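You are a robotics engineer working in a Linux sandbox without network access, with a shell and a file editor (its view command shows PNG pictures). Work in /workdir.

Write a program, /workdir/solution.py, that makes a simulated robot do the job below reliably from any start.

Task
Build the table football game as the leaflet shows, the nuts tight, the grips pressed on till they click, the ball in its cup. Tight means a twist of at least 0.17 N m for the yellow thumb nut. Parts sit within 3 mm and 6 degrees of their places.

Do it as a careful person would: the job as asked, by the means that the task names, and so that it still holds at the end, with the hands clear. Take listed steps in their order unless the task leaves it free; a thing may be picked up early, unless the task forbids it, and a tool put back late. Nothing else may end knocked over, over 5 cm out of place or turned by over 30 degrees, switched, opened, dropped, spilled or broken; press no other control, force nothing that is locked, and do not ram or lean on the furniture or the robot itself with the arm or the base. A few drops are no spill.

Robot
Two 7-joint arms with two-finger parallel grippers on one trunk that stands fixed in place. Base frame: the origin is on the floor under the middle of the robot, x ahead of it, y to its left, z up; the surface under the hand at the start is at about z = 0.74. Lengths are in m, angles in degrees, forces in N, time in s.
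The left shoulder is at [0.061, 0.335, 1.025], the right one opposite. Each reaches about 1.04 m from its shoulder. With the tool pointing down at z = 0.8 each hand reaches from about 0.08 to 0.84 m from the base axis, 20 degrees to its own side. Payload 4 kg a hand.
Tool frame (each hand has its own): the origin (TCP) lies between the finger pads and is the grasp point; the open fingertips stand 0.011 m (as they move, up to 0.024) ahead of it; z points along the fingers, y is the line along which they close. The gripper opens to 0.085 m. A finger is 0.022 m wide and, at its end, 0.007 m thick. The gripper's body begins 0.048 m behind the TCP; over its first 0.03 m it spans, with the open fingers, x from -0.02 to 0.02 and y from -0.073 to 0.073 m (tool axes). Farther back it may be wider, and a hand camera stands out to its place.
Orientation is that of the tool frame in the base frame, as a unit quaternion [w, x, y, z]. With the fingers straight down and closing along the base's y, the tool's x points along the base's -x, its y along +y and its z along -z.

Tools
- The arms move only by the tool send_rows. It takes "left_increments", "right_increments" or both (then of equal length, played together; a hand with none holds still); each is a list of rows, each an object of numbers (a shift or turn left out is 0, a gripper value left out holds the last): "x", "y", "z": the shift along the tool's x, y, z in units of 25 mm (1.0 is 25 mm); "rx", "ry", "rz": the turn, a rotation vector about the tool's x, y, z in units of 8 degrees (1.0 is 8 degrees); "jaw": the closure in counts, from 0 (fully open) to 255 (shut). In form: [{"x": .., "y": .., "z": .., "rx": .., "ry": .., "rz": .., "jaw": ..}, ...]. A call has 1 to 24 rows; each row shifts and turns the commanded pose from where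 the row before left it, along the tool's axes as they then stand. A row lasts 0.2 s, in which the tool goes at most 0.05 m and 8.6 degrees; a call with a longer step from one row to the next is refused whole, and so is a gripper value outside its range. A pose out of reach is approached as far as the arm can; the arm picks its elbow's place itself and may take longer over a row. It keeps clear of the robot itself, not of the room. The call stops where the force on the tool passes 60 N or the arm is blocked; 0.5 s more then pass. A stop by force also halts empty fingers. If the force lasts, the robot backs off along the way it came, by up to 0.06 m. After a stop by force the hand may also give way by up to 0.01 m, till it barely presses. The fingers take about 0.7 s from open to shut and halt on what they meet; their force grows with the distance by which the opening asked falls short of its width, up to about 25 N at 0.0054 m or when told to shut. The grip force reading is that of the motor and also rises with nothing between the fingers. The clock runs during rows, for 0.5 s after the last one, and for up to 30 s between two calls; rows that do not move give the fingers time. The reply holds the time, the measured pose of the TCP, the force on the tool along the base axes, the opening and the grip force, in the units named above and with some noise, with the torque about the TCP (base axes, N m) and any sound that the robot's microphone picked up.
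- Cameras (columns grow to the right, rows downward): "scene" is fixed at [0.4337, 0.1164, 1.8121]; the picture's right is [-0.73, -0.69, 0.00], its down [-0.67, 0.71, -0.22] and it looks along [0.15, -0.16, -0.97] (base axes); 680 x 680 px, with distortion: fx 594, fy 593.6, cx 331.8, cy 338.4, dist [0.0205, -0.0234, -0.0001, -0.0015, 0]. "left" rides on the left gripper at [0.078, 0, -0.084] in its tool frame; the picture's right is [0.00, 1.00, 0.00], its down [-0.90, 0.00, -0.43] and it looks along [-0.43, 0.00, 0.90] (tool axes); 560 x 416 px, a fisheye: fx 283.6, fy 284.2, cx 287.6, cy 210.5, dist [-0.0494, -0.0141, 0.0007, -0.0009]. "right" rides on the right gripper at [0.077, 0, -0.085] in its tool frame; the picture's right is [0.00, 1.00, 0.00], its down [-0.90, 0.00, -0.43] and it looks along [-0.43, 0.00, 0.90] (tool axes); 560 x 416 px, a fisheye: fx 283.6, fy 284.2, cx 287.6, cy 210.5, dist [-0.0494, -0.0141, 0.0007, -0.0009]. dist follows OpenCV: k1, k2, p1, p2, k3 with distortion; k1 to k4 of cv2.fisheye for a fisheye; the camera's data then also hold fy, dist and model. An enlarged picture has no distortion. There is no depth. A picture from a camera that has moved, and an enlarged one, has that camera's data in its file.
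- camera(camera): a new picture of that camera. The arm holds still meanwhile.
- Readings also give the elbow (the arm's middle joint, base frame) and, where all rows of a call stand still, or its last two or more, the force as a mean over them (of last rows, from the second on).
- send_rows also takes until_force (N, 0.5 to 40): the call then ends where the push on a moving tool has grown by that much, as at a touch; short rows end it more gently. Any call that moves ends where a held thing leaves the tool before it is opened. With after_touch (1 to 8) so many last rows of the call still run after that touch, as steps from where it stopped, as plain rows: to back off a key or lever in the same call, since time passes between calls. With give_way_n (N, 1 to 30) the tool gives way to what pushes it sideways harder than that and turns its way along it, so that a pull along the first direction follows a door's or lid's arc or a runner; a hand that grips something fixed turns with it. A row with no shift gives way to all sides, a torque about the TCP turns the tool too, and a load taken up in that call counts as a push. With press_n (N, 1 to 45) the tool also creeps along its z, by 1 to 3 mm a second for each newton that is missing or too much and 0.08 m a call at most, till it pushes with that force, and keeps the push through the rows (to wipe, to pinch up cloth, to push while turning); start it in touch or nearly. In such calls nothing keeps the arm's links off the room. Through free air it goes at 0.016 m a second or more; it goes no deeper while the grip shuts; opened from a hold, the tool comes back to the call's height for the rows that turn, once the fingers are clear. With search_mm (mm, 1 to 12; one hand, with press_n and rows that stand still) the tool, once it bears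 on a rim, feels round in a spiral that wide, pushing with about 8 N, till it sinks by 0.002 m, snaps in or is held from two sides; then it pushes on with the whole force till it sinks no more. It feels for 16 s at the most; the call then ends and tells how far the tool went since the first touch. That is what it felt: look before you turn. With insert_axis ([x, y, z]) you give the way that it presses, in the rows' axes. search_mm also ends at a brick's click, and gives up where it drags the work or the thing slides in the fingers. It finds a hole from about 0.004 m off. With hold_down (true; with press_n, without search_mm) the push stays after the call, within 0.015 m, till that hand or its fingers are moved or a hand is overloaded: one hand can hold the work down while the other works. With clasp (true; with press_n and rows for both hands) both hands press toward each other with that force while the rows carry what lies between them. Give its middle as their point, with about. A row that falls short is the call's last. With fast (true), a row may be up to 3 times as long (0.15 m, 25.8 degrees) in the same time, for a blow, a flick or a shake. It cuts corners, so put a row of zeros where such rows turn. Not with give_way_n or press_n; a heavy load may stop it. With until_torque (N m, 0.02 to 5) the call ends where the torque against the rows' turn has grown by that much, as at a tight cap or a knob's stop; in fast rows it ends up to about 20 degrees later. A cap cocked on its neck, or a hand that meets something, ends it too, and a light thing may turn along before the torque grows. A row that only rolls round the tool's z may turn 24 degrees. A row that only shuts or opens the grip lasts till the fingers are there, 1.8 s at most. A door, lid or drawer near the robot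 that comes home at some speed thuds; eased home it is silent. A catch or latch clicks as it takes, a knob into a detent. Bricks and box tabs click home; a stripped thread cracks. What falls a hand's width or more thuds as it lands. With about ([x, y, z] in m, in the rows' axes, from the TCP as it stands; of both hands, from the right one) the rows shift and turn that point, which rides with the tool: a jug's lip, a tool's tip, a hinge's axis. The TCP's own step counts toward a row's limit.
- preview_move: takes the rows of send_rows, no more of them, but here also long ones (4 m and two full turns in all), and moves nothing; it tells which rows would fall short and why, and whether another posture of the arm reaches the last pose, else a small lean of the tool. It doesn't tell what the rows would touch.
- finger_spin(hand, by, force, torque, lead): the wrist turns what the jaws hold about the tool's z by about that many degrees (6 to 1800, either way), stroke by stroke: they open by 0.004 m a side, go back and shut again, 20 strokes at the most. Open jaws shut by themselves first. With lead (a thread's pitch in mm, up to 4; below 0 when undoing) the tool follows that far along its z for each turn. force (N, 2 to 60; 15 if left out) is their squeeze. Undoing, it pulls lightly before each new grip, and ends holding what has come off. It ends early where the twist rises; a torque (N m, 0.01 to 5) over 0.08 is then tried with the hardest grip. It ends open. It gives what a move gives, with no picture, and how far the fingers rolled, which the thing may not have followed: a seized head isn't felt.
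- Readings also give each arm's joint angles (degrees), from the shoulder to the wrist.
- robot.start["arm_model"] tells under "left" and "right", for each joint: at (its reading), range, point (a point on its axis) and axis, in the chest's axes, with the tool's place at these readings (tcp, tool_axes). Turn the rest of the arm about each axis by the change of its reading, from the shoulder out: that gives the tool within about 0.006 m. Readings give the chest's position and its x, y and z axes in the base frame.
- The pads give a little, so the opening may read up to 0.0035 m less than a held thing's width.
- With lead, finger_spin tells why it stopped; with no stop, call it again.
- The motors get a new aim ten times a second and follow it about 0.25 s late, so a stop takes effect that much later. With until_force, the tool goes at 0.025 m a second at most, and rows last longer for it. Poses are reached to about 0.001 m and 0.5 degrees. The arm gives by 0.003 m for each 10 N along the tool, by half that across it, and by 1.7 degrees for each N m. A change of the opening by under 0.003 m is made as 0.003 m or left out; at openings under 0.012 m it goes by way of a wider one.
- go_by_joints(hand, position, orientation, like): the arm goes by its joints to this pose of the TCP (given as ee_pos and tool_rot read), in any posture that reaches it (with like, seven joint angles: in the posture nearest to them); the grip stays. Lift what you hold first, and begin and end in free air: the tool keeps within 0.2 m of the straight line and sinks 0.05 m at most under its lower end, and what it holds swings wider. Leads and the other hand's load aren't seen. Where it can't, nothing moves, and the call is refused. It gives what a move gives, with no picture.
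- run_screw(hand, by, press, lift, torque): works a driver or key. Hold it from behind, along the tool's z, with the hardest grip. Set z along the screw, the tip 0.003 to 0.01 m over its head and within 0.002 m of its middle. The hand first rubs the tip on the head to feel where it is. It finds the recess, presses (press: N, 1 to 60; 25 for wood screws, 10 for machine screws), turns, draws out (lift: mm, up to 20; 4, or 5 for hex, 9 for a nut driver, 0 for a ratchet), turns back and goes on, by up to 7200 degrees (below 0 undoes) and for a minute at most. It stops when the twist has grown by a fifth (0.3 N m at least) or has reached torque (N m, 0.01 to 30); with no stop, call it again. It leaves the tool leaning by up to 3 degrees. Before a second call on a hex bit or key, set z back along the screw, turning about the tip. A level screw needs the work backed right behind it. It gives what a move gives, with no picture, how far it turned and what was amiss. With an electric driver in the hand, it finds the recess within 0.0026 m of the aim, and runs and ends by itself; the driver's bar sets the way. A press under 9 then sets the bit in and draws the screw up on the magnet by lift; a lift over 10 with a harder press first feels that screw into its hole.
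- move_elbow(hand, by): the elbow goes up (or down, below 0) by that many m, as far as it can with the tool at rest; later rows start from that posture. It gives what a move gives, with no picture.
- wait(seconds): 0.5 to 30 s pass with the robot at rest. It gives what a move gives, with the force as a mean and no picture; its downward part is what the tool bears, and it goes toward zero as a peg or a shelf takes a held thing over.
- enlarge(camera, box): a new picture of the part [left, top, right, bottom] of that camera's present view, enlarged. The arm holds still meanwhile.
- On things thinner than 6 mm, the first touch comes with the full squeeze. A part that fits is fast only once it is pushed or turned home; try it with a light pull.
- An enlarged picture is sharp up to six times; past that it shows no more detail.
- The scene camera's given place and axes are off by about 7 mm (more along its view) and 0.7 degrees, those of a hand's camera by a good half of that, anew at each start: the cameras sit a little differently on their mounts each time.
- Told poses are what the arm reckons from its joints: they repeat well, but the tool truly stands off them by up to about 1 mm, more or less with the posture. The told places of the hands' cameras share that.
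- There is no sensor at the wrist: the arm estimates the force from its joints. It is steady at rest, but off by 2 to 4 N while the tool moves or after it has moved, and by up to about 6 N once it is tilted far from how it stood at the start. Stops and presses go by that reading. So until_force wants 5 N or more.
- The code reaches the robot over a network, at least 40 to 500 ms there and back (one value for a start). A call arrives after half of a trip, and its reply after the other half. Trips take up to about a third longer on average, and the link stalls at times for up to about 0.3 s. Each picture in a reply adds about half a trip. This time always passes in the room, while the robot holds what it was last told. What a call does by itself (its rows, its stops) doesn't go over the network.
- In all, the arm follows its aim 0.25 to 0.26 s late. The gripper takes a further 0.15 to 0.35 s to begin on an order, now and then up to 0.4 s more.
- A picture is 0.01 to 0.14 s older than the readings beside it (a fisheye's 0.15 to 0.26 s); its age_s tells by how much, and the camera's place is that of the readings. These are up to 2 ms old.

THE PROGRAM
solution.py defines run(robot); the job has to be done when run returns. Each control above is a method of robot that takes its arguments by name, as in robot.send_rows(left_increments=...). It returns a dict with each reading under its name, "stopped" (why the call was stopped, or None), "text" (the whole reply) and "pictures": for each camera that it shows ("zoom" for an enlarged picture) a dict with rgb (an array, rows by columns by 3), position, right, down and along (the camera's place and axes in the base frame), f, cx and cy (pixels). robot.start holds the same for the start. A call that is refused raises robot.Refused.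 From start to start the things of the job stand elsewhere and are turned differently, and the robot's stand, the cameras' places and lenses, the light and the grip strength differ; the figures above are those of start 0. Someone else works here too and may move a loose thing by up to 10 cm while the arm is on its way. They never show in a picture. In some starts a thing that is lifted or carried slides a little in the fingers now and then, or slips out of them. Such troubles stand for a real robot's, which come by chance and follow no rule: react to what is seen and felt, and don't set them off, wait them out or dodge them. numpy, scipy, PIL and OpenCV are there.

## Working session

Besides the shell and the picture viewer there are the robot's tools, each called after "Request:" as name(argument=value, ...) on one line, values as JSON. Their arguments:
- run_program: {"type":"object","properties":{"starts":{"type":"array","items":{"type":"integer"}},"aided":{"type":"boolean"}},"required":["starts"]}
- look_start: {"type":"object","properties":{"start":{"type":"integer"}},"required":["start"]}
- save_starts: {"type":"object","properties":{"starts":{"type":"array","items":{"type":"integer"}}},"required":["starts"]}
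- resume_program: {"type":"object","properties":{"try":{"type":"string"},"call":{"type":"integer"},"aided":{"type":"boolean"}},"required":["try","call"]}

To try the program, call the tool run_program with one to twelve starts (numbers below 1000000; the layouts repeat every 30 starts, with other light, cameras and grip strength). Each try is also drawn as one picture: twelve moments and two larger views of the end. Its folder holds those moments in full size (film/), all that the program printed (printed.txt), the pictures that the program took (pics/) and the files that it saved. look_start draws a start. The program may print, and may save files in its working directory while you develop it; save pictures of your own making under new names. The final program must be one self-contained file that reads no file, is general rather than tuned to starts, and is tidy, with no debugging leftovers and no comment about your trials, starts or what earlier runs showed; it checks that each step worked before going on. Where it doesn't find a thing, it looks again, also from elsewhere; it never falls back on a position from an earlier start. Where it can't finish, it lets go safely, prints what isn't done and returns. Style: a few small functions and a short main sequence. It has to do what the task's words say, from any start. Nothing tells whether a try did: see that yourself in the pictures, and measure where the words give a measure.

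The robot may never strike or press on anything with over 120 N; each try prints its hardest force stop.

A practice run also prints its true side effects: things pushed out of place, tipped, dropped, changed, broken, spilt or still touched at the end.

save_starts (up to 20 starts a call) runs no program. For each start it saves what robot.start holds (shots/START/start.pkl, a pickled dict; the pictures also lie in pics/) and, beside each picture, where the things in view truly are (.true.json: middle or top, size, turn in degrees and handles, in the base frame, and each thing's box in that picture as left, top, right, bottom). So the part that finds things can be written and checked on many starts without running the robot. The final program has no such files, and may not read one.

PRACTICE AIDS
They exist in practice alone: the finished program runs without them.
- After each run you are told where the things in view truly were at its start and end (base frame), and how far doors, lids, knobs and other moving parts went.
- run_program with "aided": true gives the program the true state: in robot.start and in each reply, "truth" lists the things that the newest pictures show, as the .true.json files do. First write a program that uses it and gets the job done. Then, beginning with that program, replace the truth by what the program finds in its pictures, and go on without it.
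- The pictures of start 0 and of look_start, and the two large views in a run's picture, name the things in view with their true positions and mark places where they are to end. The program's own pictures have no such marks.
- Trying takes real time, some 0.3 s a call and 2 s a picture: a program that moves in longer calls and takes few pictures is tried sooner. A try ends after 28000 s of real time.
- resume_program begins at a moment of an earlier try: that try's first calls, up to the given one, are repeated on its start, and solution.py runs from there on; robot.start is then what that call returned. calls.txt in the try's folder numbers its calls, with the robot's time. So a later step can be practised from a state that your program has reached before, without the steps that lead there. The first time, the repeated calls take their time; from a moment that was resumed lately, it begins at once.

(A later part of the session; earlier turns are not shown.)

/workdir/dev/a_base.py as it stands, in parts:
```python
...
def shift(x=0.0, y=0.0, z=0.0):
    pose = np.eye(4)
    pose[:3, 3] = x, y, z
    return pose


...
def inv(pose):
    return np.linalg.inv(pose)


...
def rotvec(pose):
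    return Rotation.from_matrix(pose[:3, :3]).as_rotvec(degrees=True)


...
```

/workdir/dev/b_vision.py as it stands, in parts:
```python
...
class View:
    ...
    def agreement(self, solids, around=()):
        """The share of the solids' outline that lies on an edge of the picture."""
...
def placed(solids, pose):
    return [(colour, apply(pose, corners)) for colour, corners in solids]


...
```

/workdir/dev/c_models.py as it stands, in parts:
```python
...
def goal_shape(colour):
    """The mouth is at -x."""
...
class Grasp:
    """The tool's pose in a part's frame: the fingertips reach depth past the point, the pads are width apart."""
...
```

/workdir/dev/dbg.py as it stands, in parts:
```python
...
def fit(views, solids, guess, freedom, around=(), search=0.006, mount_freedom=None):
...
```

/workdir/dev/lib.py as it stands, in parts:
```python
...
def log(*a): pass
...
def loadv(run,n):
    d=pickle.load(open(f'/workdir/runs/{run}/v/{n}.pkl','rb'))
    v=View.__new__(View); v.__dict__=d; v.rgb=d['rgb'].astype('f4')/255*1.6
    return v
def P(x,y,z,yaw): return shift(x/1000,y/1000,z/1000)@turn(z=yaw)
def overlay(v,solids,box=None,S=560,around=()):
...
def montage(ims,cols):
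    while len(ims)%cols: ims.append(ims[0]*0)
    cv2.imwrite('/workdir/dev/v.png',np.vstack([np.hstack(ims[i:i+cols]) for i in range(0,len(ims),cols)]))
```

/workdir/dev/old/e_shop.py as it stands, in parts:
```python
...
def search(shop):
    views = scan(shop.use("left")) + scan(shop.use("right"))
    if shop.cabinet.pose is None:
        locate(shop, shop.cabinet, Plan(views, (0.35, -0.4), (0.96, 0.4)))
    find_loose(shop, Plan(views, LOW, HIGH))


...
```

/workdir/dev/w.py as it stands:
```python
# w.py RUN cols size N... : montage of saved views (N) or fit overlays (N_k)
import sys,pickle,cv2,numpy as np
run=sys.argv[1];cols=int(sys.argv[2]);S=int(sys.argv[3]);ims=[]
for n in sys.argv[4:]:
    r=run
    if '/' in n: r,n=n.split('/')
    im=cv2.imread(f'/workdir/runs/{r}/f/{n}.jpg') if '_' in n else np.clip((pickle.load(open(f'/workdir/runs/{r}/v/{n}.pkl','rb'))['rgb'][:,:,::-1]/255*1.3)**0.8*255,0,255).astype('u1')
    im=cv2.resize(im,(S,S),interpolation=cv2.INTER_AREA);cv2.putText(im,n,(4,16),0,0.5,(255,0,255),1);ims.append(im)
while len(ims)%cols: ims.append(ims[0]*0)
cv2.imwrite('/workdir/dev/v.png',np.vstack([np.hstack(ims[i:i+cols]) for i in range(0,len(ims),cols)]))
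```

```bash
cd /workdir/dev; grep -h "inspect.*goal" ../runs/024_start97/log.txt ../runs/024_start105/log.txt ../runs/024_start92/log.txt| cut -c1-110 | head -20; cat > /tmp/a.py <<'EOF'
exec(open('/workdir/dev/lib.py').read())
import re
ims=[]
for run,k in (('024_start97',0),('024_start97',1),('024_start92',0),('024_start92',1)):
    l=[l for l in open(f'/workdir/runs/{run}/log.txt') if re.search('inspect.*goal',l)][k]
    n=int(l.split()[0][1:]);m=re.search(r'\[(\S+) (\S+) (\S+) y(\S+)\]',l);pose=P(*map(float,m.groups()))
    v=loadv(run,n);ims.append(overlay(v,[s for s in placed(goal_shape('red'),pose) if s[0]!='hidden'],S=640))
montage(ims,2)
EOF
python3 /tmp/a.py
```

```text
#210 t468 inspect red goal 0.5301 0.1233 [716.8 -387.0 740.0 y-46.2] (0.0004053,0.2117)
#235 t512 inspect blue goal 0.4837 0.2916 [587.0 -462.3 740.0 y23.8] (0.0002705,0.05464)
#279 t595 inspect blue goal 0.4739 0.2888 [587.8 -463.1 740.0 y23.9] (0.0001932,0.06442)
#323 t679 inspect blue goal 0.4683 0.2764 [588.4 -464.4 740.0 y23.9] (0.0005432,0.08614)
#369 t763 inspect blue goal 0.4835 0.2836 [589.5 -464.6 740.0 y23.9] (0.0004424,0.2961)
#413 t845 inspect blue goal 0.4618 0.2666 [590.2 -465.3 740.0 y23.8] (0.0003365,0.1628)
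#459 t928 inspect blue goal 0.5271 0.2842 [590.0 -466.2 740.0 y23.8] (0.0001923,0.3267)
#53 t135 inspect red goal 0.4673 0.2145 [711.2 -225.6 740.0 y-12.3] (0.0004599,0.2172)
#97 t221 inspect red goal 0.464 0.2131 [710.8 -226.0 740.0 y-12.1] (0.0006018,0.1101)
#142 t309 inspect red goal 0.4686 0.2168 [711.2 -227.0 740.0 y-12.5] (0.0002654,0.04442)
#186 t396 inspect red goal 0.3707 0.2271 [712.1 -227.9 740.0 y-12.7] (0.0001125,0.2298)
#188 t398 inspect red goal 0.4635 0.1611 [712.0 -228.0 740.0 y-12.8] (0.0001813,0.3504)
#232 t487 inspect red goal 0.3798 0.2173 [712.5 -228.4 740.0 y-12.8] (0.000144,0.06392)
#234 t490 inspect red goal 0.4233 0.2292 [711.9 -228.3 740.0 y-12.8] (0.000483,0.0592)
#278 t578 inspect red goal 0.4722 0.2191 [711.8 -228.6 740.0 y-13.4] (0.0002932,0.04534)
#246 t611 inspect red goal 0.3883 0.07593 [724.7 -374.4 740.0 y36.6] (0.0007678,0.8229)
#248 t614 inspect red goal 0.3876 0.1466 [724.2 -374.4 740.0 y37.2] (0.0003118,1.375)
#275 t668 inspect blue goal 0.5218 0.1792 [575.9 -392.1 740.0 y-127.2] (0.0003882,0.2852)
```

View /workdir/dev/v.png

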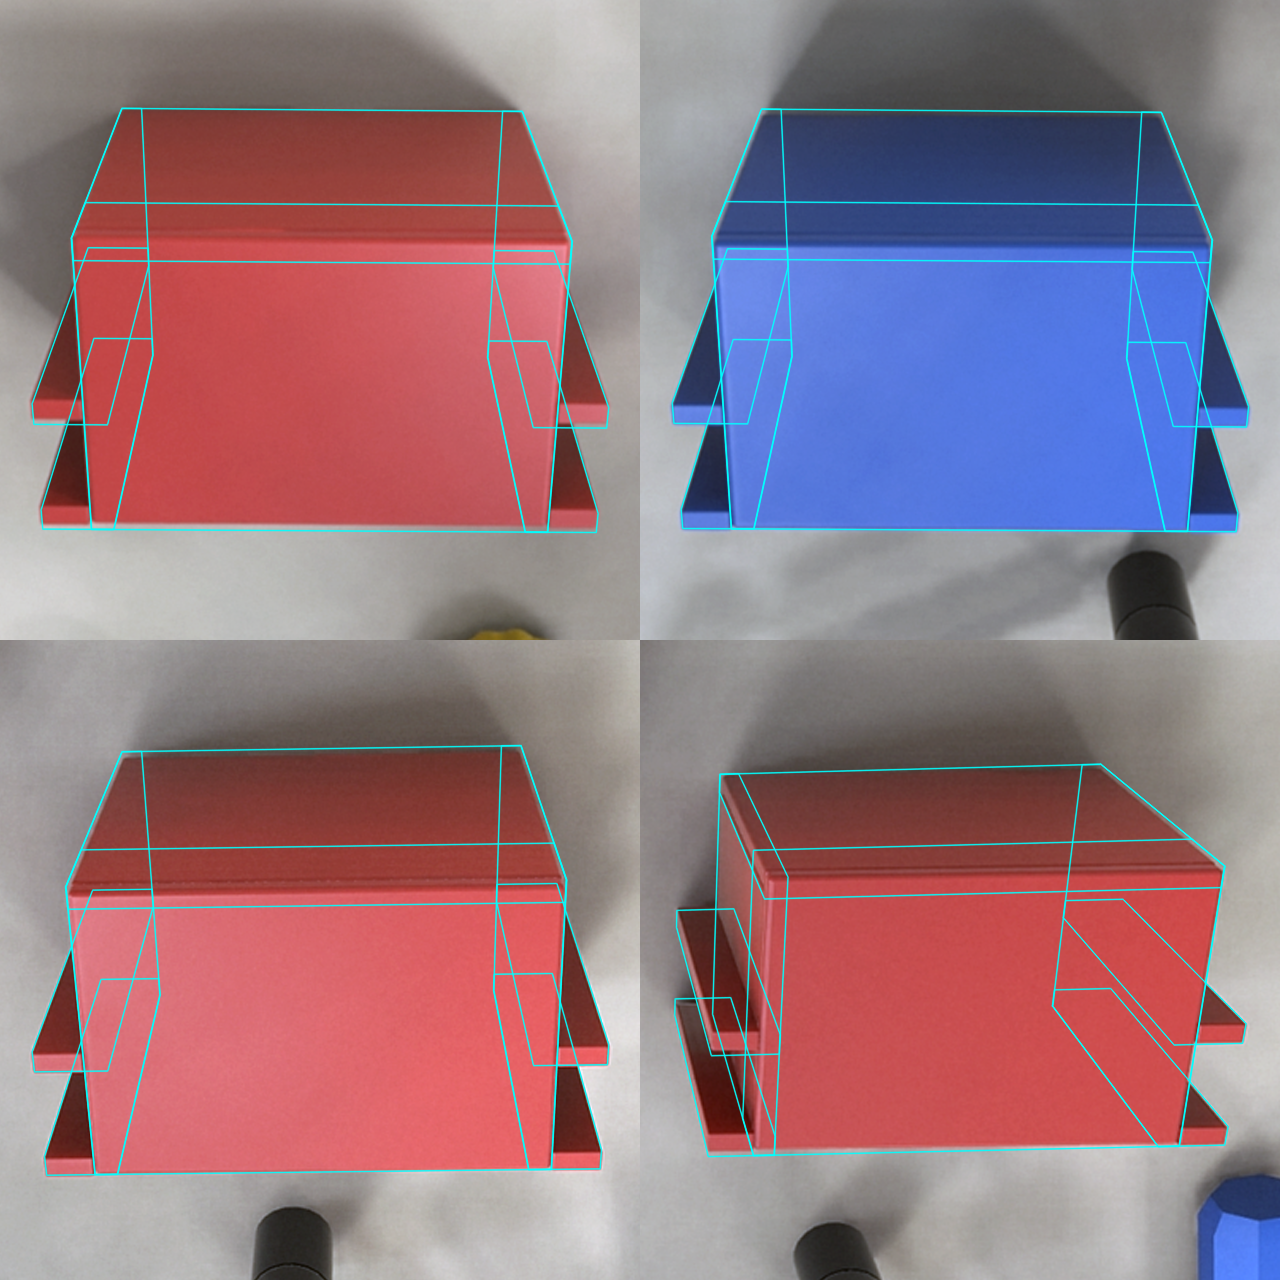

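```bash
cd /workdir/dev; cat > /tmp/a.py <<'EOF'
exec(open('/workdir/dev/lib.py').read())
import re,glob
def bev(solid,b):
    c,p=solid; mid=p.mean(0); s=np.sign(p-mid)*b/1000
    return c,np.vstack([p-s*(1-np.eye(3)[i]) for i in range(3)])
cases=[]
for f in sorted(glob.glob('/workdir/runs/024_*/log.txt')):
    L=open(f).read().splitlines();run=f.split('/')[-2]
    for i,l in enumerate(L):
        if re.search('hold \w+ goal',l) and 'grasp' in L[i-1] and L[i-1].endswith(' 61'):
            ins=[x for x in L[:i] if 'inspect' in x][-1];m=re.search(r'\[(\S+) (\S+) (\S+) y(\S+)\]',ins)
            if not m: continue
            v=loadv(run,int(l.split()[0][1:]));pose=shift(z=.06)@P(*map(float,m.groups()))
            cases.append((run,l.split()[0],v,pose,l.split()[3],re.search(r"'tilt': (\d+)",l)[1]))
print(len(cases))
for b in (0,0.6,1.0,1.4):
    out=[]
    for run,n,v,pose,col,tilt in cases:
        sh=[bev(s,b) if s[0]!='hidden' else s for s in goal_shape(col)]
        held=inv(v.tool)@pose; held[1,3]=0; held[2,3]=(inv(Grasp((12,0,42),61,12).tool))[2,3]
        shape=placed(sh,held)
        ps=[fit([v],shape,v.tool,fr,search=0.005)[0] for fr in ([2,.5,.01,.01,.01,.01],[4,.5,3,.01,4,.01])]
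        a=[v.agreement(placed(shape,p)) for p in ps];d=inv(v.tool)@ps[1]
        out.append([*a,d[0,3]*1e3,d[2,3]*1e3,rotvec(d)[1],int(tilt),np.sign(held[0,0])])
    out=np.array(out)
    for s in (-1,1):
        o=out[(out[:,5]==0)&(out[:,6]==s)]
        if len(o): print(b,s,len(o),np.median(o,0)[:5],o.std(0)[:5],'min',o[:,0].min().round(2),(o[:,1]-o[:,0]).max().round(2))
    print('   tilted',out[out[:,5]>0][:,:6].round(2).tolist())
EOF
python3 /tmp/a.py 2>&1 | grep -v Warn
```

```text
  if re.search('hold \w+ goal',l) and 'grasp' in L[i-1] and L[i-1].endswith(' 61'):
37
0 -1 3 [ 0.84  0.95 -0.48  0.73  0.47] [0.05 0.04 0.74 0.15 0.2 ] min 0.74 0.21
0 1 29 [ 0.66  0.98 -0.23  1.45 -1.17] [0.07 0.04 0.53 0.33 0.21] min 0.54 0.37
   tilted [[0.4, 0.92, -1.09, 3.27, 2.91, 4.0], [0.42, 0.94, -2.39, 3.38, 2.98, 5.0], [0.63, 0.19, 21.78, -12.33, 4.73, 180.0], [0.2, 0.98, -3.54, 8.6, 10.35, 12.0], [0.47, 0.99, -1.61, 3.37, -0.43, 1.0]]
0.6 -1 3 [ 0.92  0.94  0.34 -0.46  0.17] [0.08 0.03 0.81 0.16 0.39] min 0.76 0.11
0.6 1 29 [ 0.96  0.97  0.04  0.46 -0.49] [0.09 0.03 0.54 0.34 0.3 ] min 0.65 0.24
   tilted [[0.42, 0.91, -0.75, 2.31, 3.4, 4.0], [0.45, 0.94, -2.1, 2.41, 3.59, 5.0], [0.69, 0.23, 25.27, -11.34, 2.52, 180.0], [0.2, 0.98, -3.38, 7.6, 11.24, 12.0], [0.49, 0.99, -1.42, 2.32, 0.42, 1.0]]
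1.0 -1 3 [ 0.76  0.93  0.71 -1.26 -0.09] [0.05 0.04 0.76 0.16 0.21] min 0.7 0.17
1.0 1 29 [ 0.94  0.98  0.19 -0.21 -0.01] [0.06 0.03 0.53 0.35 0.35] min 0.74 0.25
   tilted [[0.5, 0.92, -0.58, 1.67, 3.79, 4.0], [0.53, 0.93, -1.87, 1.78, 3.93, 5.0], [0.72, 0.23, 25.73, -11.81, 2.44, 180.0], [0.2, 0.98, -2.99, 7.03, 11.32, 12.0], [0.57, 0.99, -1.29, 1.63, 0.98, 1.0]]
1.4 -1 3 [ 0.65  0.91  1.08 -2.   -0.01] [0.05 0.04 0.7  0.2  0.07] min 0.64 0.26
1.4 1 29 [ 0.78  0.97  0.39 -0.83  0.43] [0.08 0.03 0.53 0.35 0.42] min 0.58 0.41
   tilted [[0.71, 0.92, -0.43, 1.04, 4.23, 4.0], [0.71, 0.93, -1.65, 1.15, 4.29, 5.0], [0.0, 0.26, 27.86, -10.41, 2.24, 180.0], [0.21, 0.97, -2.42, 6.47, 11.07, 12.0], [0.84, 0.99, -1.13, 0.95, 1.52, 1.0]]
```

```bash
cd /workdir/runs; grep -v "flat\|locate\|inspect\|review" 024_start66/log.txt | sed -n '/slipped out/,$p' | cut -c1-230 | head -40; echo; grep -v "flat\|locate\|review" 024_start100/log.txt | sed -n '/#4[0-9][0-9] .*route thumb/,$p' | cut -c1-250 | tail -42
```

```text
#204 t467 TROUBLE the red goal slipped out of the fingers
#237 t528 route red goal right 19.14 61 [491.7 -333.2 790.5 y-91.5 s45.0] [580.3 -582.9 782.5 y43.5 s45.0] False
#244 t560 grasp red goal 0.0612 61
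#246 t562 hold red goal 0.7264 0.8948 0.8716 [-0.61 -0.35  0.  ] [-0.6  -0.37  0.2 ] -0.1988 TRUE [-0.3  -0.35 -0.2 ] {'yaw': -92.0, 'tilt': 180}
#249 t575 set down r [581.8 -582.7 781.6 y43.6 s45.0] off [0. 0. 0.] F [ 0.8 -1.7  3.7] T [0.05, 0.31, 0.33] o 0.0612 24.7 J [-75  72 -54  84   8  39  87] stopped in row 3 (right hand): the force on the tool changed by as much as 
#251 t578 route red goal right 9.858 61 [614.2 -550.6 784.2 y43.5 s30.0] [581.2 -590.0 788.3 y43.5 s60.0] False
#256 t589 route red goal right 9.663 61 [581.4 -584.5 782.5 y-136.5 s45.0] [612.9 -574.9 790.5 y76.4 s45.0] False
#260 t596 SHORT r [642.7 -523.1 929.8 y38.4 s30.5] off [0. 0. 0.] F [ 1.   0.9 -0.3] T [-0.11, 0.17, -0.21] o 0.0851 0 J [ -8  71  -2  12  26 117  53] None
#260 t596 TROUBLE the right hand doesn't get there (the hand fell short)
#282 t629 route red goal right 9.663 61 [581.4 -584.5 782.5 y-136.5 s45.0] [612.9 -574.9 790.5 y76.4 s45.0] False
#286 t643 route red goal right 10.55 61 [615.2 -551.0 784.2 y44.0 s30.0] [587.6 -553.3 788.3 y-63.4 s60.0] False
#291 t655 route red goal right 9.691 61 [581.6 -584.1 782.5 y-136.5 s45.0] [614.3 -574.1 790.5 y69.0 s45.0] False
#295 t663 SHORT r [643.4 -522.9 930.2 y38.9 s30.4] off [0. 0. 0.] F [ 1.  -0.1 -0.4] T [0.08, 0.21, -0.08] o 0.0851 0.1 J [ -8  72  -3  10  28 118  54] None
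#295 t663 TROUBLE the right hand doesn't get there (the hand fell short)
#319 t699 route red goal right 9.691 61 [581.6 -584.1 782.5 y-136.5 s45.0] [614.3 -574.1 790.5 y69.0 s45.0] False
#323 t714 route red goal right 10.49 61 [615.2 -551.1 784.2 y44.0 s30.0] [589.0 -554.6 788.3 y-67.2 s60.0] False
#328 t726 route red goal right 9.676 61 [581.4 -584.3 782.5 y-136.6 s45.0] [615.3 -574.4 790.5 y71.8 s45.0] False
#332 t734 SHORT r [643.9 -523.0 929.8 y38.6 s30.2] off [0. 0. 0.] F [3.5 0.1 0.4] T [-0.15, 0.44, -0.19] o 0.0851 0 J [ -8  72  -7  11  31 117  53] None
#332 t734 TROUBLE the right hand doesn't get there (the hand fell short)
#354 t768 route red goal right 9.676 61 [581.4 -584.3 782.5 y-136.6 s45.0] [615.3 -574.4 790.5 y71.8 s45.0] False
#358 t781 route red goal right 10.61 61 [615.4 -550.7 784.2 y44.1 s30.0] [584.0 -598.9 788.3 y64.4 s60.0] False
#363 t794 route red goal right 9.739 61 [581.3 -584.2 782.5 y-136.5 s45.0] [611.9 -575.0 790.5 y61.9 s45.0] False
#367 t801 SHORT r [643.9 -522.8 930.0 y38.7 s30.2] off [0. 0. 0.] F [2.6 0.2 0.8] T [0.06, 0.36, 0.1] o 0.0851 0.1 J [ -8  72  -2  10  26 118  54] None
#367 t801 TROUBLE the right hand doesn't get there (the hand fell short)

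#444 t1097 grasp thumb nut 0.0243 24
#446 t1099 hold thumb nut 0.2801 0.9208 0.9396 [-1.49  0.83 -0.  ] [-0.98  0.9  -0.9 ] 0.4785 no truth
#451 t1110 cabinet 0.6577 [514.3 -58.8 740.0 y-91.1] [-0.8  -1.15  0.  ] -0.2916
#452 t1110 hold thumb nut 0.9119 0.9266 0.9318 [0.06 0.1  0.  ] [ 0.19  0.11 -0.43] 0.6368 no truth
#456 t1117 feel 0 5.974 [0.54 0.41 5.97] [-0.2 -1.6  1.7]
#458 t1121 feel 1 5.874 [-1.06  0.31  5.87] [ 0.  -1.3  1.5]
#460 t1124 feel 2 6.074 [1.34 0.01 6.07] [ 0.4 -0.9  2.3]
#462 t1128 feel 3 -0.1261 [ 0.04 -1.99 -0.13] [ 2.8 -1.8  2.3]
#463 t1192 spin r [596.0 -191.1 848.9 y178.6] off [0. 0. 0.] F [-0.6 -0.8  1.1] T [0.33, -0.08, -0.28] o 0.0376 0 J [  37   49   44   80  -35   64 -170] None fingers rolled: 990.0 strokes: 6
#464 t1265 spin r [596.0 -191.4 847.1 y178.2 s0.3] off [0. 0. 0.] F [-0.3 -0.5  1.2] T [0.11, -0.02, -0.07] o 0.0376 0 J [  38   50   45   81  -36   64 -170] None fingers rolled: 900.0 strokes: 6
#465 t1304 spin r [596.0 -191.4 847.2 y-62.7 s0.5] off [0. 0. 0.] F [ 0.5 -1.9  0.5] T [0.54, -0.06, -0.22] o 0.0376 0 J [ 23  44  16  79 -13  58 -68] the twist at the wrist rose to the torque asked for fingers rolled: 296.0 strokes: 4
#465 t1304 rolled 2186 True
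#467 t1307 STATE 9
#467 t1307 route thumb nut right 0.2641 24 [672.6 -497.8 768.4 y0.7] [430.8 72.9 844.4 y-1.1] True
#472 t1317 inspect thumb nut 0.2479 0 [671.8 -497.4 740.0 y0.7] (0.0008667,1.101e-05)
#474 t1320 inspect thumb nut 0.313 0 [671.8 -497.5 740.0 y0.7] (0.000842,1.669e-05)
#477 t1328 grasp thumb nut 0.0243 24
#479 t1330 hold thumb nut 0.2277 0.9429 0.9481 [-1.72  0.83 -0.  ] [-1.43  0.88 -0.39] 0.05015 no truth
#484 t1341 cabinet 0.7988 [513.8 -59.4 740.0 y-91.4] [ 0.61 -0.4   0.  ] -0.2823
#485 t1341 hold thumb nut 0.9307 0.9278 0.9516 [-0.06  0.03  0.  ] [ 0.47  0.08 -0.74] 0.1621 no truth
#488 t1347 feel 0 6.034 [ 0.24 -0.01  6.03] [ 0.  -0.8  1.5]
#490 t1350 feel 1 6.034 [0.64 0.69 6.03] [-0.4 -1.7  2.5]
#492 t1354 feel 2 6.234 [-0.76 -0.81  6.23] [-0.6 -0.5  0.1]
#494 t1357 feel 3 6.134 [-0.56  1.09  6.13] [ 0.  -0.8  0.9]
#496 t1360 feel 4 6.034 [ 1.54 -0.31  6.03] [-0.4 -0.8  0.9]
#498 t1364 feel 5 5.734 [-1.56 -0.81  5.73] [-1.4 -0.6  0.4]
#500 t1367 feel 6 6.234 [0.34 2.09 6.23] [ 0.  -1.3  1. ]
#502 t1371 feel 7 6.034 [ 1.34 -2.31  6.03] [ 0.6 -0.9  0.5]
#504 t1374 feel 8 5.934 [-2.46  0.29  5.93] [ 0.3 -1.4  1.6]
#506 t1378 feel 9 6.034 [2.24 1.19 6.03] [ 0.4 -0.7  1.2]
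#507 t1392 search r [438.3 79.8 843.5 y-1.1 s0.3] off [0. 0. 0.] F [0.2 0.4 0.5] T [0.0, -0.07, -0.14] o 0.0243 27.5 J [ 37  46 -18  78  15  58 -60] stopped in row 4 (right hand): it sank and bears again, or is held from two sides; the commanded pose
#508 t1415 STOPPED the grip shut on nothing
#508 t1415 spin r [434.6 84.7 844.3 y38.5 s0.9] off [0. 0. 0.] F [-0.9 -0.8  1.3] T [0.23, -0.16, -0.16] o 0.0055 25.7 J [ 35  47 -23  79  19  58 -23] the grip shut on nothing fingers rolled: 140.0 strokes: 2
#508 t1415 rolled 140 False
#509 t1485 spin r [431.7 82.3 846.2 y-111.3 s1.1] off [0. 0. 0.] F [-0.3 -1.  -0.2] T [0.23, -0.14, -0.17] o 0.0127 0.1 J [ 20  58 -59  78  50  70 167] None fingers rolled: -751.0 strokes: 7
#510 t1553 spin r [431.7 82.7 848.0 y-121.0 s1.4] off [0. 0. 0.] F [-1.  -0.5 -0.4] T [0.3, -0.16, -0.05] o 0.0127 0 J [ 21  56 -55  78  45  68 160] None fingers rolled: -710.0 strokes: 5
#511 t1555 TROUBLE the thumb nut doesn't run down its stud
#513 t1559 STOPPED stopped in row 3 (right hand): the held thing left the tool; the commanded pose is now the measured one
#513 t1559 TROUBLE the thumb nut slipped out of the fingers
#563 t1690 TROUBLE no way is found to move the thumb nut
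#613 t1825 TROUBLE no way is found to move the thumb nut
#671 t1997 TROUBLE no way is found to move the thumb nut
```

```bash
cd /workdir/runs; grep -H calibrate 024_*/log.txt | cut -c10-150 | sed 's/.log.txt://'; for s in 92 100 104; do echo; echo == $s; grep -h "feel\|route\|search" 024_start$s/log.txt | awk '/route/{k=$4" "$5; if(l)print l; l=""; next} /search/{l=l" SEARCH";next} {l=k" n="$4" "$6" "$7" "$8" "$9}END{print l}' | grep -v "n=0" | tr '\n' ';'; done; echo; grep -h "feel\|route\|search" 023_start*/log.txt | awk '/route/{k=$4" "$5; if(l)print l; l=""; next} /search/{l=l" SEARCH";next} {l=k" n="$4}END{print l}' | sort | uniq -c | awk '{printf "%s; ",$0}' | tr -s ' '
```

```text
100#23 t55 calibrate right 0.9054 [695.4 -41.8 740.0 y-90.7] [-2.3 -2.5 0.1 y-0.1 s0.3]
100#47 t101 calibrate left 0.8739 [693.0 -42.0 740.0 y-90.7] [1.6 2.6 -3.9 y0.1 s0.6]
100#139 t349 calibrate left 0.8444 [512.9 -59.9 740.0 y-90.4] [0.9 2.5 -3.8 y-0.1 s0.7]
100#152 t377 calibrate right 0.8537 [515.0 -59.8 740.0 y-90.8] [-2.2 -1.9 0.1 y-0.0 s0.2]
102#23 t61 calibrate right 0.8985 [731.7 118.9 740.0 y-85.7] [-2.0 -1.9 -9.0 y0.2 s0.7]
102#47 t114 calibrate left 0.9076 [730.0 119.5 740.0 y-85.6] [-1.4 -0.1 -2.5 y-0.2 s0.2]
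103#23 t53 calibrate right 0.8526 [769.0 -5.3 740.0 y88.1] [-0.9 6.9 8.4 y-0.1 s0.1]
103#47 t97 calibrate left 0.8617 [768.0 -4.7 740.0 y88.1] [-0.2 1.9 11.3 y-0.1 s0.3]
103#177 t426 calibrate left 0.8852 [513.5 -55.6 740.0 y88.9] [-0.5 1.9 11.7 y-0.1 s0.3]
103#190 t453 calibrate right 0.8849 [514.4 -56.4 740.0 y88.7] [-0.6 6.5 8.7 y-0.0 s0.1]
104#23 t50 calibrate right 0.9321 [706.3 52.1 740.0 y-91.2] [0.7 -2.3 -0.9 y0.0 s0.1]
104#45 t87 calibrate left 0.9306 [704.9 52.2 740.0 y-91.3] [3.3 2.2 -2.5 y0.2 s0.1]
104#195 t448 calibrate left 0.8621 [514.1 -56.8 740.0 y-89.8] [2.6 1.9 -2.4 y0.3 s0.1]
104#206 t472 calibrate right 0.8452 [515.6 -57.2 740.0 y-89.8] [0.6 -1.4 -0.9 y0.0 s0.1]
105#23 t53 calibrate right 0.9033 [749.5 72.1 740.0 y-100.4] [0.3 -0.6 0.7 y0.3 s0.2]
105#47 t94 calibrate left 0.8948 [747.5 73.0 740.0 y-100.3] [-3.8 -0.1 -3.8 y0.0 s0.3]
64#24 t52 calibrate right 0.9369 [671.4 186.6 740.0 y-89.4] [2.6 3.7 6.4 y-0.2 s0.5]
64#48 t96 calibrate left 0.9029 [672.2 185.5 740.0 y-89.4] [4.3 -1.6 -1.7 y-0.2 s0.3]
64#233 t547 calibrate left 0.8531 [513.7 -54.4 740.0 y-90.1] [4.4 -1.2 -1.7 y-0.2 s0.3]
64#246 t574 calibrate right 0.868 [513.1 -53.6 740.0 y-90.2] [2.8 3.6 6.4 y-0.1 s0.4]
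66#23 t52 calibrate right 0.9086 [756.0 31.1 740.0 y-93.7] [-0.9 1.2 -0.3 y0.0 s0.1]
66#45 t90 calibrate left 0.9027 [756.0 32.6 740.0 y-93.7] [0.8 0.5 -2.8 y-0.2 s0.5]
66#171 t405 calibrate left 0.8599 [547.6 -54.0 740.0 y-90.6] [-0.0 0.4 -2.6 y-0.2 s0.4]
66#184 t431 calibrate right 0.8648 [547.1 -55.7 740.0 y-90.5] [-0.9 1.5 -0.0 y-0.1 s0.2]
82#23 t51 calibrate right 0.8815 [704.7 -11.7 740.0 y-86.7] [-2.4 0.6 6.1 y-0.0 s0.2]
82#47 t92 calibrate left 0.8895 [704.9 -12.8 740.0 y-86.8] [-1.2 -0.2 6.8 y0.0 s0.1]
82#204 t454 calibrate left 0.8508 [514.0 -57.6 740.0 y-90.4] [-1.6 -0.1 6.8 y0.1 s0.2]
82#215 t478 calibrate right 0.8699 [513.5 -56.6 740.0 y-90.3] [-2.4 1.0 6.4 y-0.1 s0.2]
92#23 t57 calibrate right 0.9051 [709.6 66.1 740.0 y-86.7] [3.0 -5.4 -0.9 y0.1 s0.3]
92#47 t104 calibrate left 0.9003 [710.4 66.4 740.0 y-86.6] [-5.4 -0.4 -3.5 y-0.3 s0.4]
92#228 t574 calibrate left 0.8491 [512.3 -52.9 740.0 y-89.7] [-5.6 0.4 -3.5 y-0.2 s0.4]
92#241 t602 calibrate right 0.854 [511.6 -52.7 740.0 y-89.7] [3.8 -5.4 -0.6 y-0.1 s0.3]
97#23 t51 calibrate right 0.9076 [737.6 65.6 740.0 y-99.9] [-1.0 -1.3 -3.8 y-0.2 s0.4]
97#47 t92 calibrate left 0.8747 [738.1 66.4 740.0 y-99.9] [1.6 -0.0 6.3 y0.4 s0.2]
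97#192 t432 calibrate left 0.8197 [511.7 -58.2 740.0 y-90.2] [0.5 -0.2 6.4 y0.4 s0.2]
97#205 t457 calibrate right 0.8407 [511.0 -58.6 740.0 y-90.3] [-0.5 -1.0 -3.4 y-0.3 s0.3]

== 92
red goal n=2 [ 0.63 -0.4 0.07];blue goal n=2 [ 0.76 0.01 -0.19];thumb nut n=5 [-0.09 -1.52 0.2 ];thumb nut n=1 [ 0.25 -1.33 -0.3;thumb nut n=2 [-1.06 -1.1 -0.33] [1.3;thumb nut n=5 [-1.78 0.16 -0.53] [-2.2;blue grip n=2 [-2.86 -1.43 -0.28] [;
== 100
thumb nut n=3 [-1.49 -1.61 0.06] [;thumb nut n=3 [ 0.04 -1.99 -0.13];thumb nut n=9 [2.24 1.19 6.03] [ SEARCH;
== 104
red goal n=3 [-1.43 -1.1 0.15] [;blue goal n=1 [-0.7 0.3 -0.27] [-0.3;thumb nut n=3 [-2.15 -0.5 -0.71] [;thumb nut n=3 [-1.93 0.89 -0.21] [-1.2;thumb nut n=3 [-1.12 0.97 0.19] [;red grip n=4 [-3.64 0.43 1.45] [;blue score n=2 [-0.77 -0.19 0.3 ];
 6 blue attack n=0; 6 blue defence n=0; 3 blue goal n=0; 1 blue goal n=1; 2 blue goal n=2; 1 blue goal n=9 SEARCH; 8 blue grip n=0; 1 blue grip n=2; 1 blue grip n=4; 5 blue score n=0; 6 red attack n=0; 6 red defence n=0; 6 red goal n=0; 1 red goal n=8; 9 red grip n=0; 1 red grip n=2; 5 red score n=0; 5 small ball n=0; 16 thumb nut n=0; 2 thumb nut n=2; 2 thumb nut n=3; 12 top rail n=0; 
```

```bash
cd /workdir/dev; ls ../runs/024_start100/v | sort -n | awk -F. '$1>465 && $1<490' | tr '\n' ' '; ls ../runs/024_start66/v | sort -n | awk -F. '$1>249 && $1<296' | tr '\n' ' '; python3 w.py 024_start100 3 420 472_0 482 484 485_0 024_start66/254 024_start66/256
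```

```text
472.pkl 474.pkl 479.pkl 482.pkl 484.pkl 485.pkl 256.pkl 266.pkl 268.pkl 270.pkl 272.pkl 276.pkl 278.pkl 280.pkl 282.pkl 286.pkl 291.pkl Traceback (most recent call last):
  File "/workdir/dev/w.py", line 7, in <module>
    im=cv2.imread(f'/workdir/runs/{r}/f/{n}.jpg') if '_' in n else np.clip((pickle.load(open(f'/workdir/runs/{r}/v/{n}.pkl','rb'))['rgb'][:,:,::-1]/255*1.3)**0.8*255,0,255).astype('u1')
                                                                                        ~~~~^^^^^^^^^^^^^^^^^^^^^^^^^^^^^^^^^^^^^
FileNotFoundError: [Errno 2] No such file or directory: '/workdir/runs/024_start66/v/254.pkl'
```

View /workdir/dev/v.png

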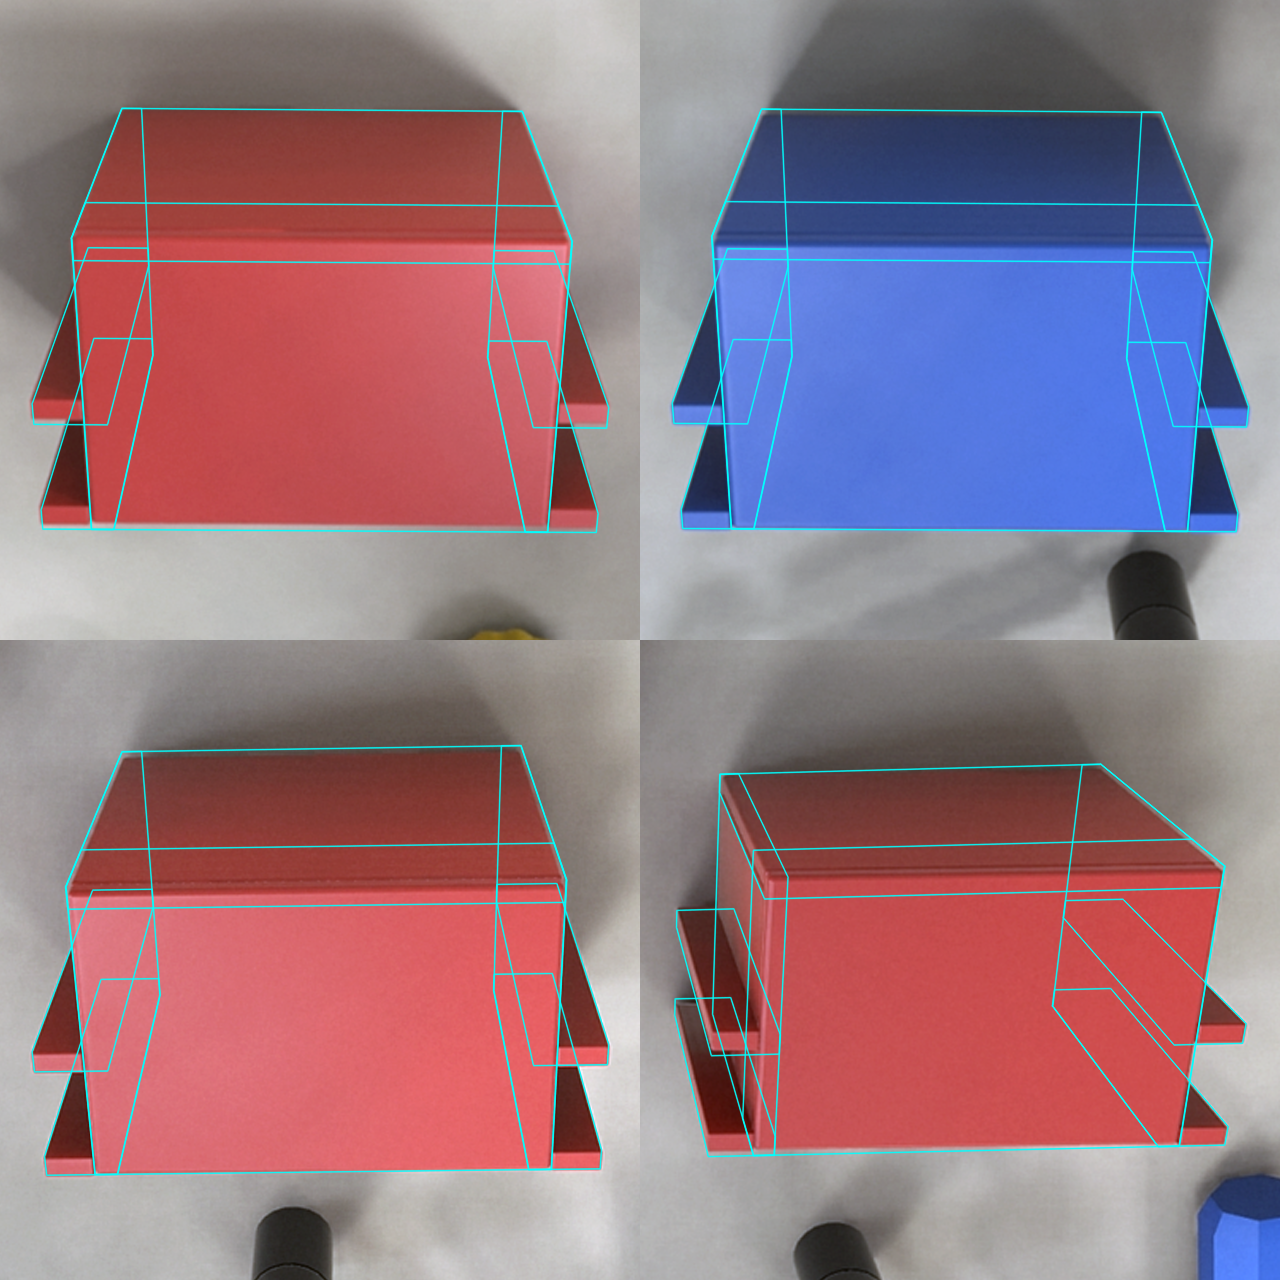

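```bash
cd /workdir/runs; grep -h " hold thumb" 023_start76/log.txt | head -3 | cut -c1-150; cat > /tmp/a.py <<'EOF'
import re,glob,numpy as np
np.set_printoptions(suppress=True,precision=2)
for f in sorted(glob.glob('/workdir/runs/02[34]_*/log.txt')):
    L=open(f).read().splitlines();o=[]
    for i,l in enumerate(L):
        if ' route ' in l and l.endswith('True'): kind=l.split()[4];yaw=float(re.findall(r'y(-?[\d.]+)',l)[-1]);h=[]
        if ' hold ' in l: h.append(l)
        if ' feel ' in l and ' feel ' not in L[i+1] and kind=='nut':
            v=np.array(re.search(r'\[(.*?)\]',l)[1].split(),float);a=np.radians(yaw)
            x,y=v[0]*np.cos(a)+v[1]*np.sin(a),v[0]*np.sin(a)-v[1]*np.cos(a)
            s=''
            if '024' in f:
                m=re.search(r'\[(.*?)\] \[(.*?)\] (\S+)',h[0]);A,B=(np.array(m[k].split(),float) for k in(1,2))
                s=' sh%.1f sl%.1f z%.1f'%(A[0],B[0]+np.radians(float(m[3]))*19,B[2])
            o.append('y%d n%s (%.1f,%.1f)%s'%(yaw,l.split()[3],x,y,s))
    if o: print(f.split('/')[-2],' | '.join(o))
EOF
python3 /tmp/a.py; cd ../dev;  python3 w.py 024_start100 3 380 472_0 484 485_0 024_start66/256_0 024_start66/286_0 024_start66/268
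```

```text
#89 t223 hold thumb nut 0.3205 0.9215 [ 1.02  0.31 -0.15] [-0.01  0.73 -0.  ] no truth
#409 t833 hold thumb nut 0.292 0.6704 [ 1.93  0.46 -0.29] [-0.02 -1.21 -0.  ] no truth
#415 t842 hold thumb nut 0.8723 0.9078 [-0.36 -0.01 -0.1 ] [ 0.    1.65 -0.  ] no truth
023_start69 y59 n0 (0.0,0.3) | y89 n0 (-0.5,0.2) | y0 n0 (0.3,-0.3) | y-31 n0 (-0.0,-0.2)
023_start76 y61 n2 (-0.3,1.5) | y91 n0 (-0.5,0.6) | y1 n2 (0.1,1.0) | y-28 n0 (0.6,0.1)
023_start78 y57 n0 (-0.8,-0.7) | y87 n0 (-0.3,0.7) | y-2 n0 (-0.4,-0.4) | y-32 n3 (-1.0,-0.5)
023_start80 y60 n0 (-0.4,-0.8) | y90 n0 (-0.4,0.2) | y0 n3 (-1.2,-0.8) | y-30 n0 (-0.2,-0.7)
023_start84 y60 n0 (-0.1,-0.0) | y90 n0 (-0.3,0.7) | y0 n0 (-0.3,-0.1) | y-29 n0 (0.3,-0.3)
024_start100 y59 n3 (-2.1,-0.5) sh-1.6 sl-1.3 z-0.3 | y89 n3 (-2.0,0.1) sh-1.5 sl-0.8 z-0.9 | y-1 n9 (2.2,-1.2) sh-1.7 sl-1.4 z-0.4
024_start104 y60 n3 (-1.5,-1.6) sh-1.6 sl-1.1 z-0.7 | y90 n0 (-1.1,0.0) sh-1.5 sl-1.1 z-0.4 | y0 n3 (-1.9,-0.9) sh-1.7 sl-0.3 z-2.0 | y-29 n3 (-1.5,-0.3) sh-1.5 sl-1.5 z0.1
024_start92 y60 n5 (-1.4,0.7) sh-1.0 sl-0.0 z-1.2 | y90 n1 (-1.3,0.2) sh-0.9 sl0.2 z-1.6 | y0 n2 (-1.1,1.1) sh-1.0 sl-0.3 z-0.9 | y-30 n5 (-1.6,0.8) sh-1.2 sl-0.2 z-1.3
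```

View /workdir/dev/v.png

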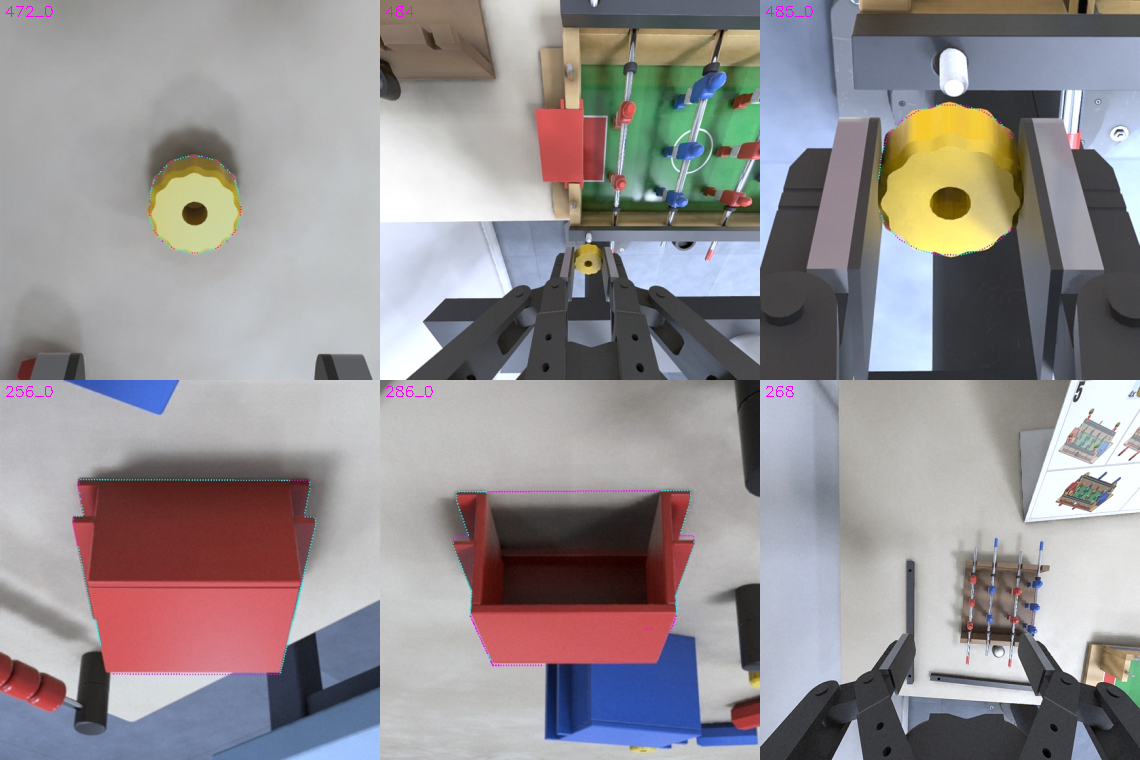

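```bash
cd /workdir/runs; cat > /tmp/a.py <<'EOF'
import re,glob,numpy as np,collections
np.set_printoptions(suppress=True,precision=1)
for f in sorted(glob.glob('/workdir/runs/02[34]_*/log.txt')):
    L=open(f).read().splitlines();D=collections.defaultdict(list)
    for i,l in enumerate(L):
        if ' hold ' in l and ' grasp ' in L[i-1]:
            k=L[i-1].split()[-3];v=np.array(re.search(r'\[(.*?)\]',l)[1].split(),float)
            t=re.search(r'TRUE \[(.*?)\]',l);t=np.array(t[1].split(),float) if t else np.full(3,np.nan)
            if k in('nut','grip','bar') and abs(v[0])<4: D[k].append([v[0],v[1],t[0],t[1],t[2]])
    print(f.split('/')[-2],*['%s%d %s'%(k,len(v),np.median(v,0)[:2 if k=='nut' else 5]) for k,v in sorted(D.items())], [l.split('calibrate')[1][-28:] for l in L if 'calibrate right' in l][-1:])
EOF
python3 /tmp/a.py; ls ../dev/old; ls 023_start76 | head -20
```

```text
023_start64 bar2 [0.4 0.6 0.2 0.5 0.1] grip4 [ 1.6  0.7  2.3  1.  -0.4] nut3 [0.5 0.4] ['.0] [3.2 3.8 6.3 y-0.2 s0.4]']
023_start66 bar1 [ 0.8 -0.6  1.4 -0.6  0.4] nut1 [-0.2 -0.4] ['3] [-0.5 1.5 -0.0 y0.0 s0.2]']
023_start69 bar3 [ 0.8  0.2  1.4  0.1 -0.2] grip5 [ 1.2  0.1  2.3 -0.4  0. ] nut6 [0.8 0.2] ['4] [1.8 1.2 -5.2 y-0.5 s0.1]']
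023_start76 bar4 [0.7 0.5 0.7 1.  0. ] grip5 [1.7 0.6 2.9 1.7 0.1] nut5 [1.1 0.4] ['y-88.4] [-1.1 2.1 3.4 y-0.5]']
023_start78 bar4 [ 0.3 -0.1  0.6 -0.1 -0.2] grip4 [-0.   0.2  0.5 -0.3 -0.6] nut7 [0.  0.2] ['.5] [1.0 0.6 -7.6 y0.1 s0.6]']
023_start80 bar4 [ 0.2 -0.2  0.7 -0.8  0.2] grip7 [ 0.1 -0.1  0.6 -0.7 -0.6] nut6 [0.1 0. ] ['8] [2.2 0.5 -1.9 y-0.5 s0.1]']
023_start82 bar1 [ 0.2  0.4 -0.8  0.1 -0.2] nut2 [0.2 0.3] ['1] [-8.7 1.3 11.2 y0.0 s1.6]']
023_start84 bar4 [ 0.6 -0.3  0.6 -0.3 -0.3] grip6 [ 0.5 -0.   1.  -0.4  0.2] nut5 [-0.2 -0.1] ['.4] [6.6 2.0 9.3 y-0.2 s0.6]']
024_start100 bar1 [-0.5  0.8 -0.3  0.5 -0.5] nut4 [-1.5  0.8] ['] [-2.2 -1.9 0.1 y-0.0 s0.2]']
024_start102 bar2 [-0.4  0.8  0.   0.3  0.3] grip3 [-0.1  0.8 -0.2  0.1  0.2] ['] [-2.0 -1.9 -9.0 y0.2 s0.7]']
024_start103 bar1 [ 0.1 -0.4  0.1 -0.3  0.6] nut1 [-0.4 -0.2] ['7] [-0.6 6.5 8.7 y-0.0 s0.1]']
024_start104 bar3 [-0.2 -0.1  0.1 -1.2  0.1] grip5 [-1.2 -0.1 -1.3 -1.  -0.4] nut8 [-1.5 -0.1] ['8] [0.6 -1.4 -0.9 y0.0 s0.1]']
024_start105 ['.4] [0.3 -0.6 0.7 y0.3 s0.2]']
024_start64 bar2 [0.9 0.8 0.4 0.5 0. ] grip4 [ 1.2  0.8  2.4  1.1 -0. ] nut2 [0.6 0.5] ['.2] [2.8 3.6 6.4 y-0.1 s0.4]']
024_start66 bar1 [ 0.9 -0.5  2.   0.1  0.2] nut1 [ 0.1 -0.3] ['] [-0.9 1.5 -0.0 y-0.1 s0.2]']
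024_start82 bar1 [-0.2  0.5 -1.1  0.5  0.4] nut2 [-0.1  0.4] ['3] [-2.4 1.0 6.4 y-0.1 s0.2]']
024_start92 bar4 [-0.4  0.5 -0.7  0.4 -0.5] grip5 [-0.6  0.8  0.   0.2 -0.7] nut7 [-1.   0.7] ['] [3.8 -5.4 -0.6 y-0.1 s0.3]']
024_start97 bar2 [ 0.4 -0.7  0.6 -0.9 -0.7] nut2 [-0.1 -0.4] [' [-0.5 -1.0 -3.4 y-0.3 s0.3]']
a_base.py
b_vision.py
c_models.py
d_find.py
dbg.py
e_shop.py
f_steps.py
calls.txt
f
film
film.png
log.txt
pics
printed.txt
solution.py
state_0.pkl
state_1.pkl
state_10.pkl
state_11.pkl
state_12.pkl
state_13.pkl
state_14.pkl
state_15.pkl
state_16.pkl
state_17.pkl
state_2.pkl
state_3.pkl
```

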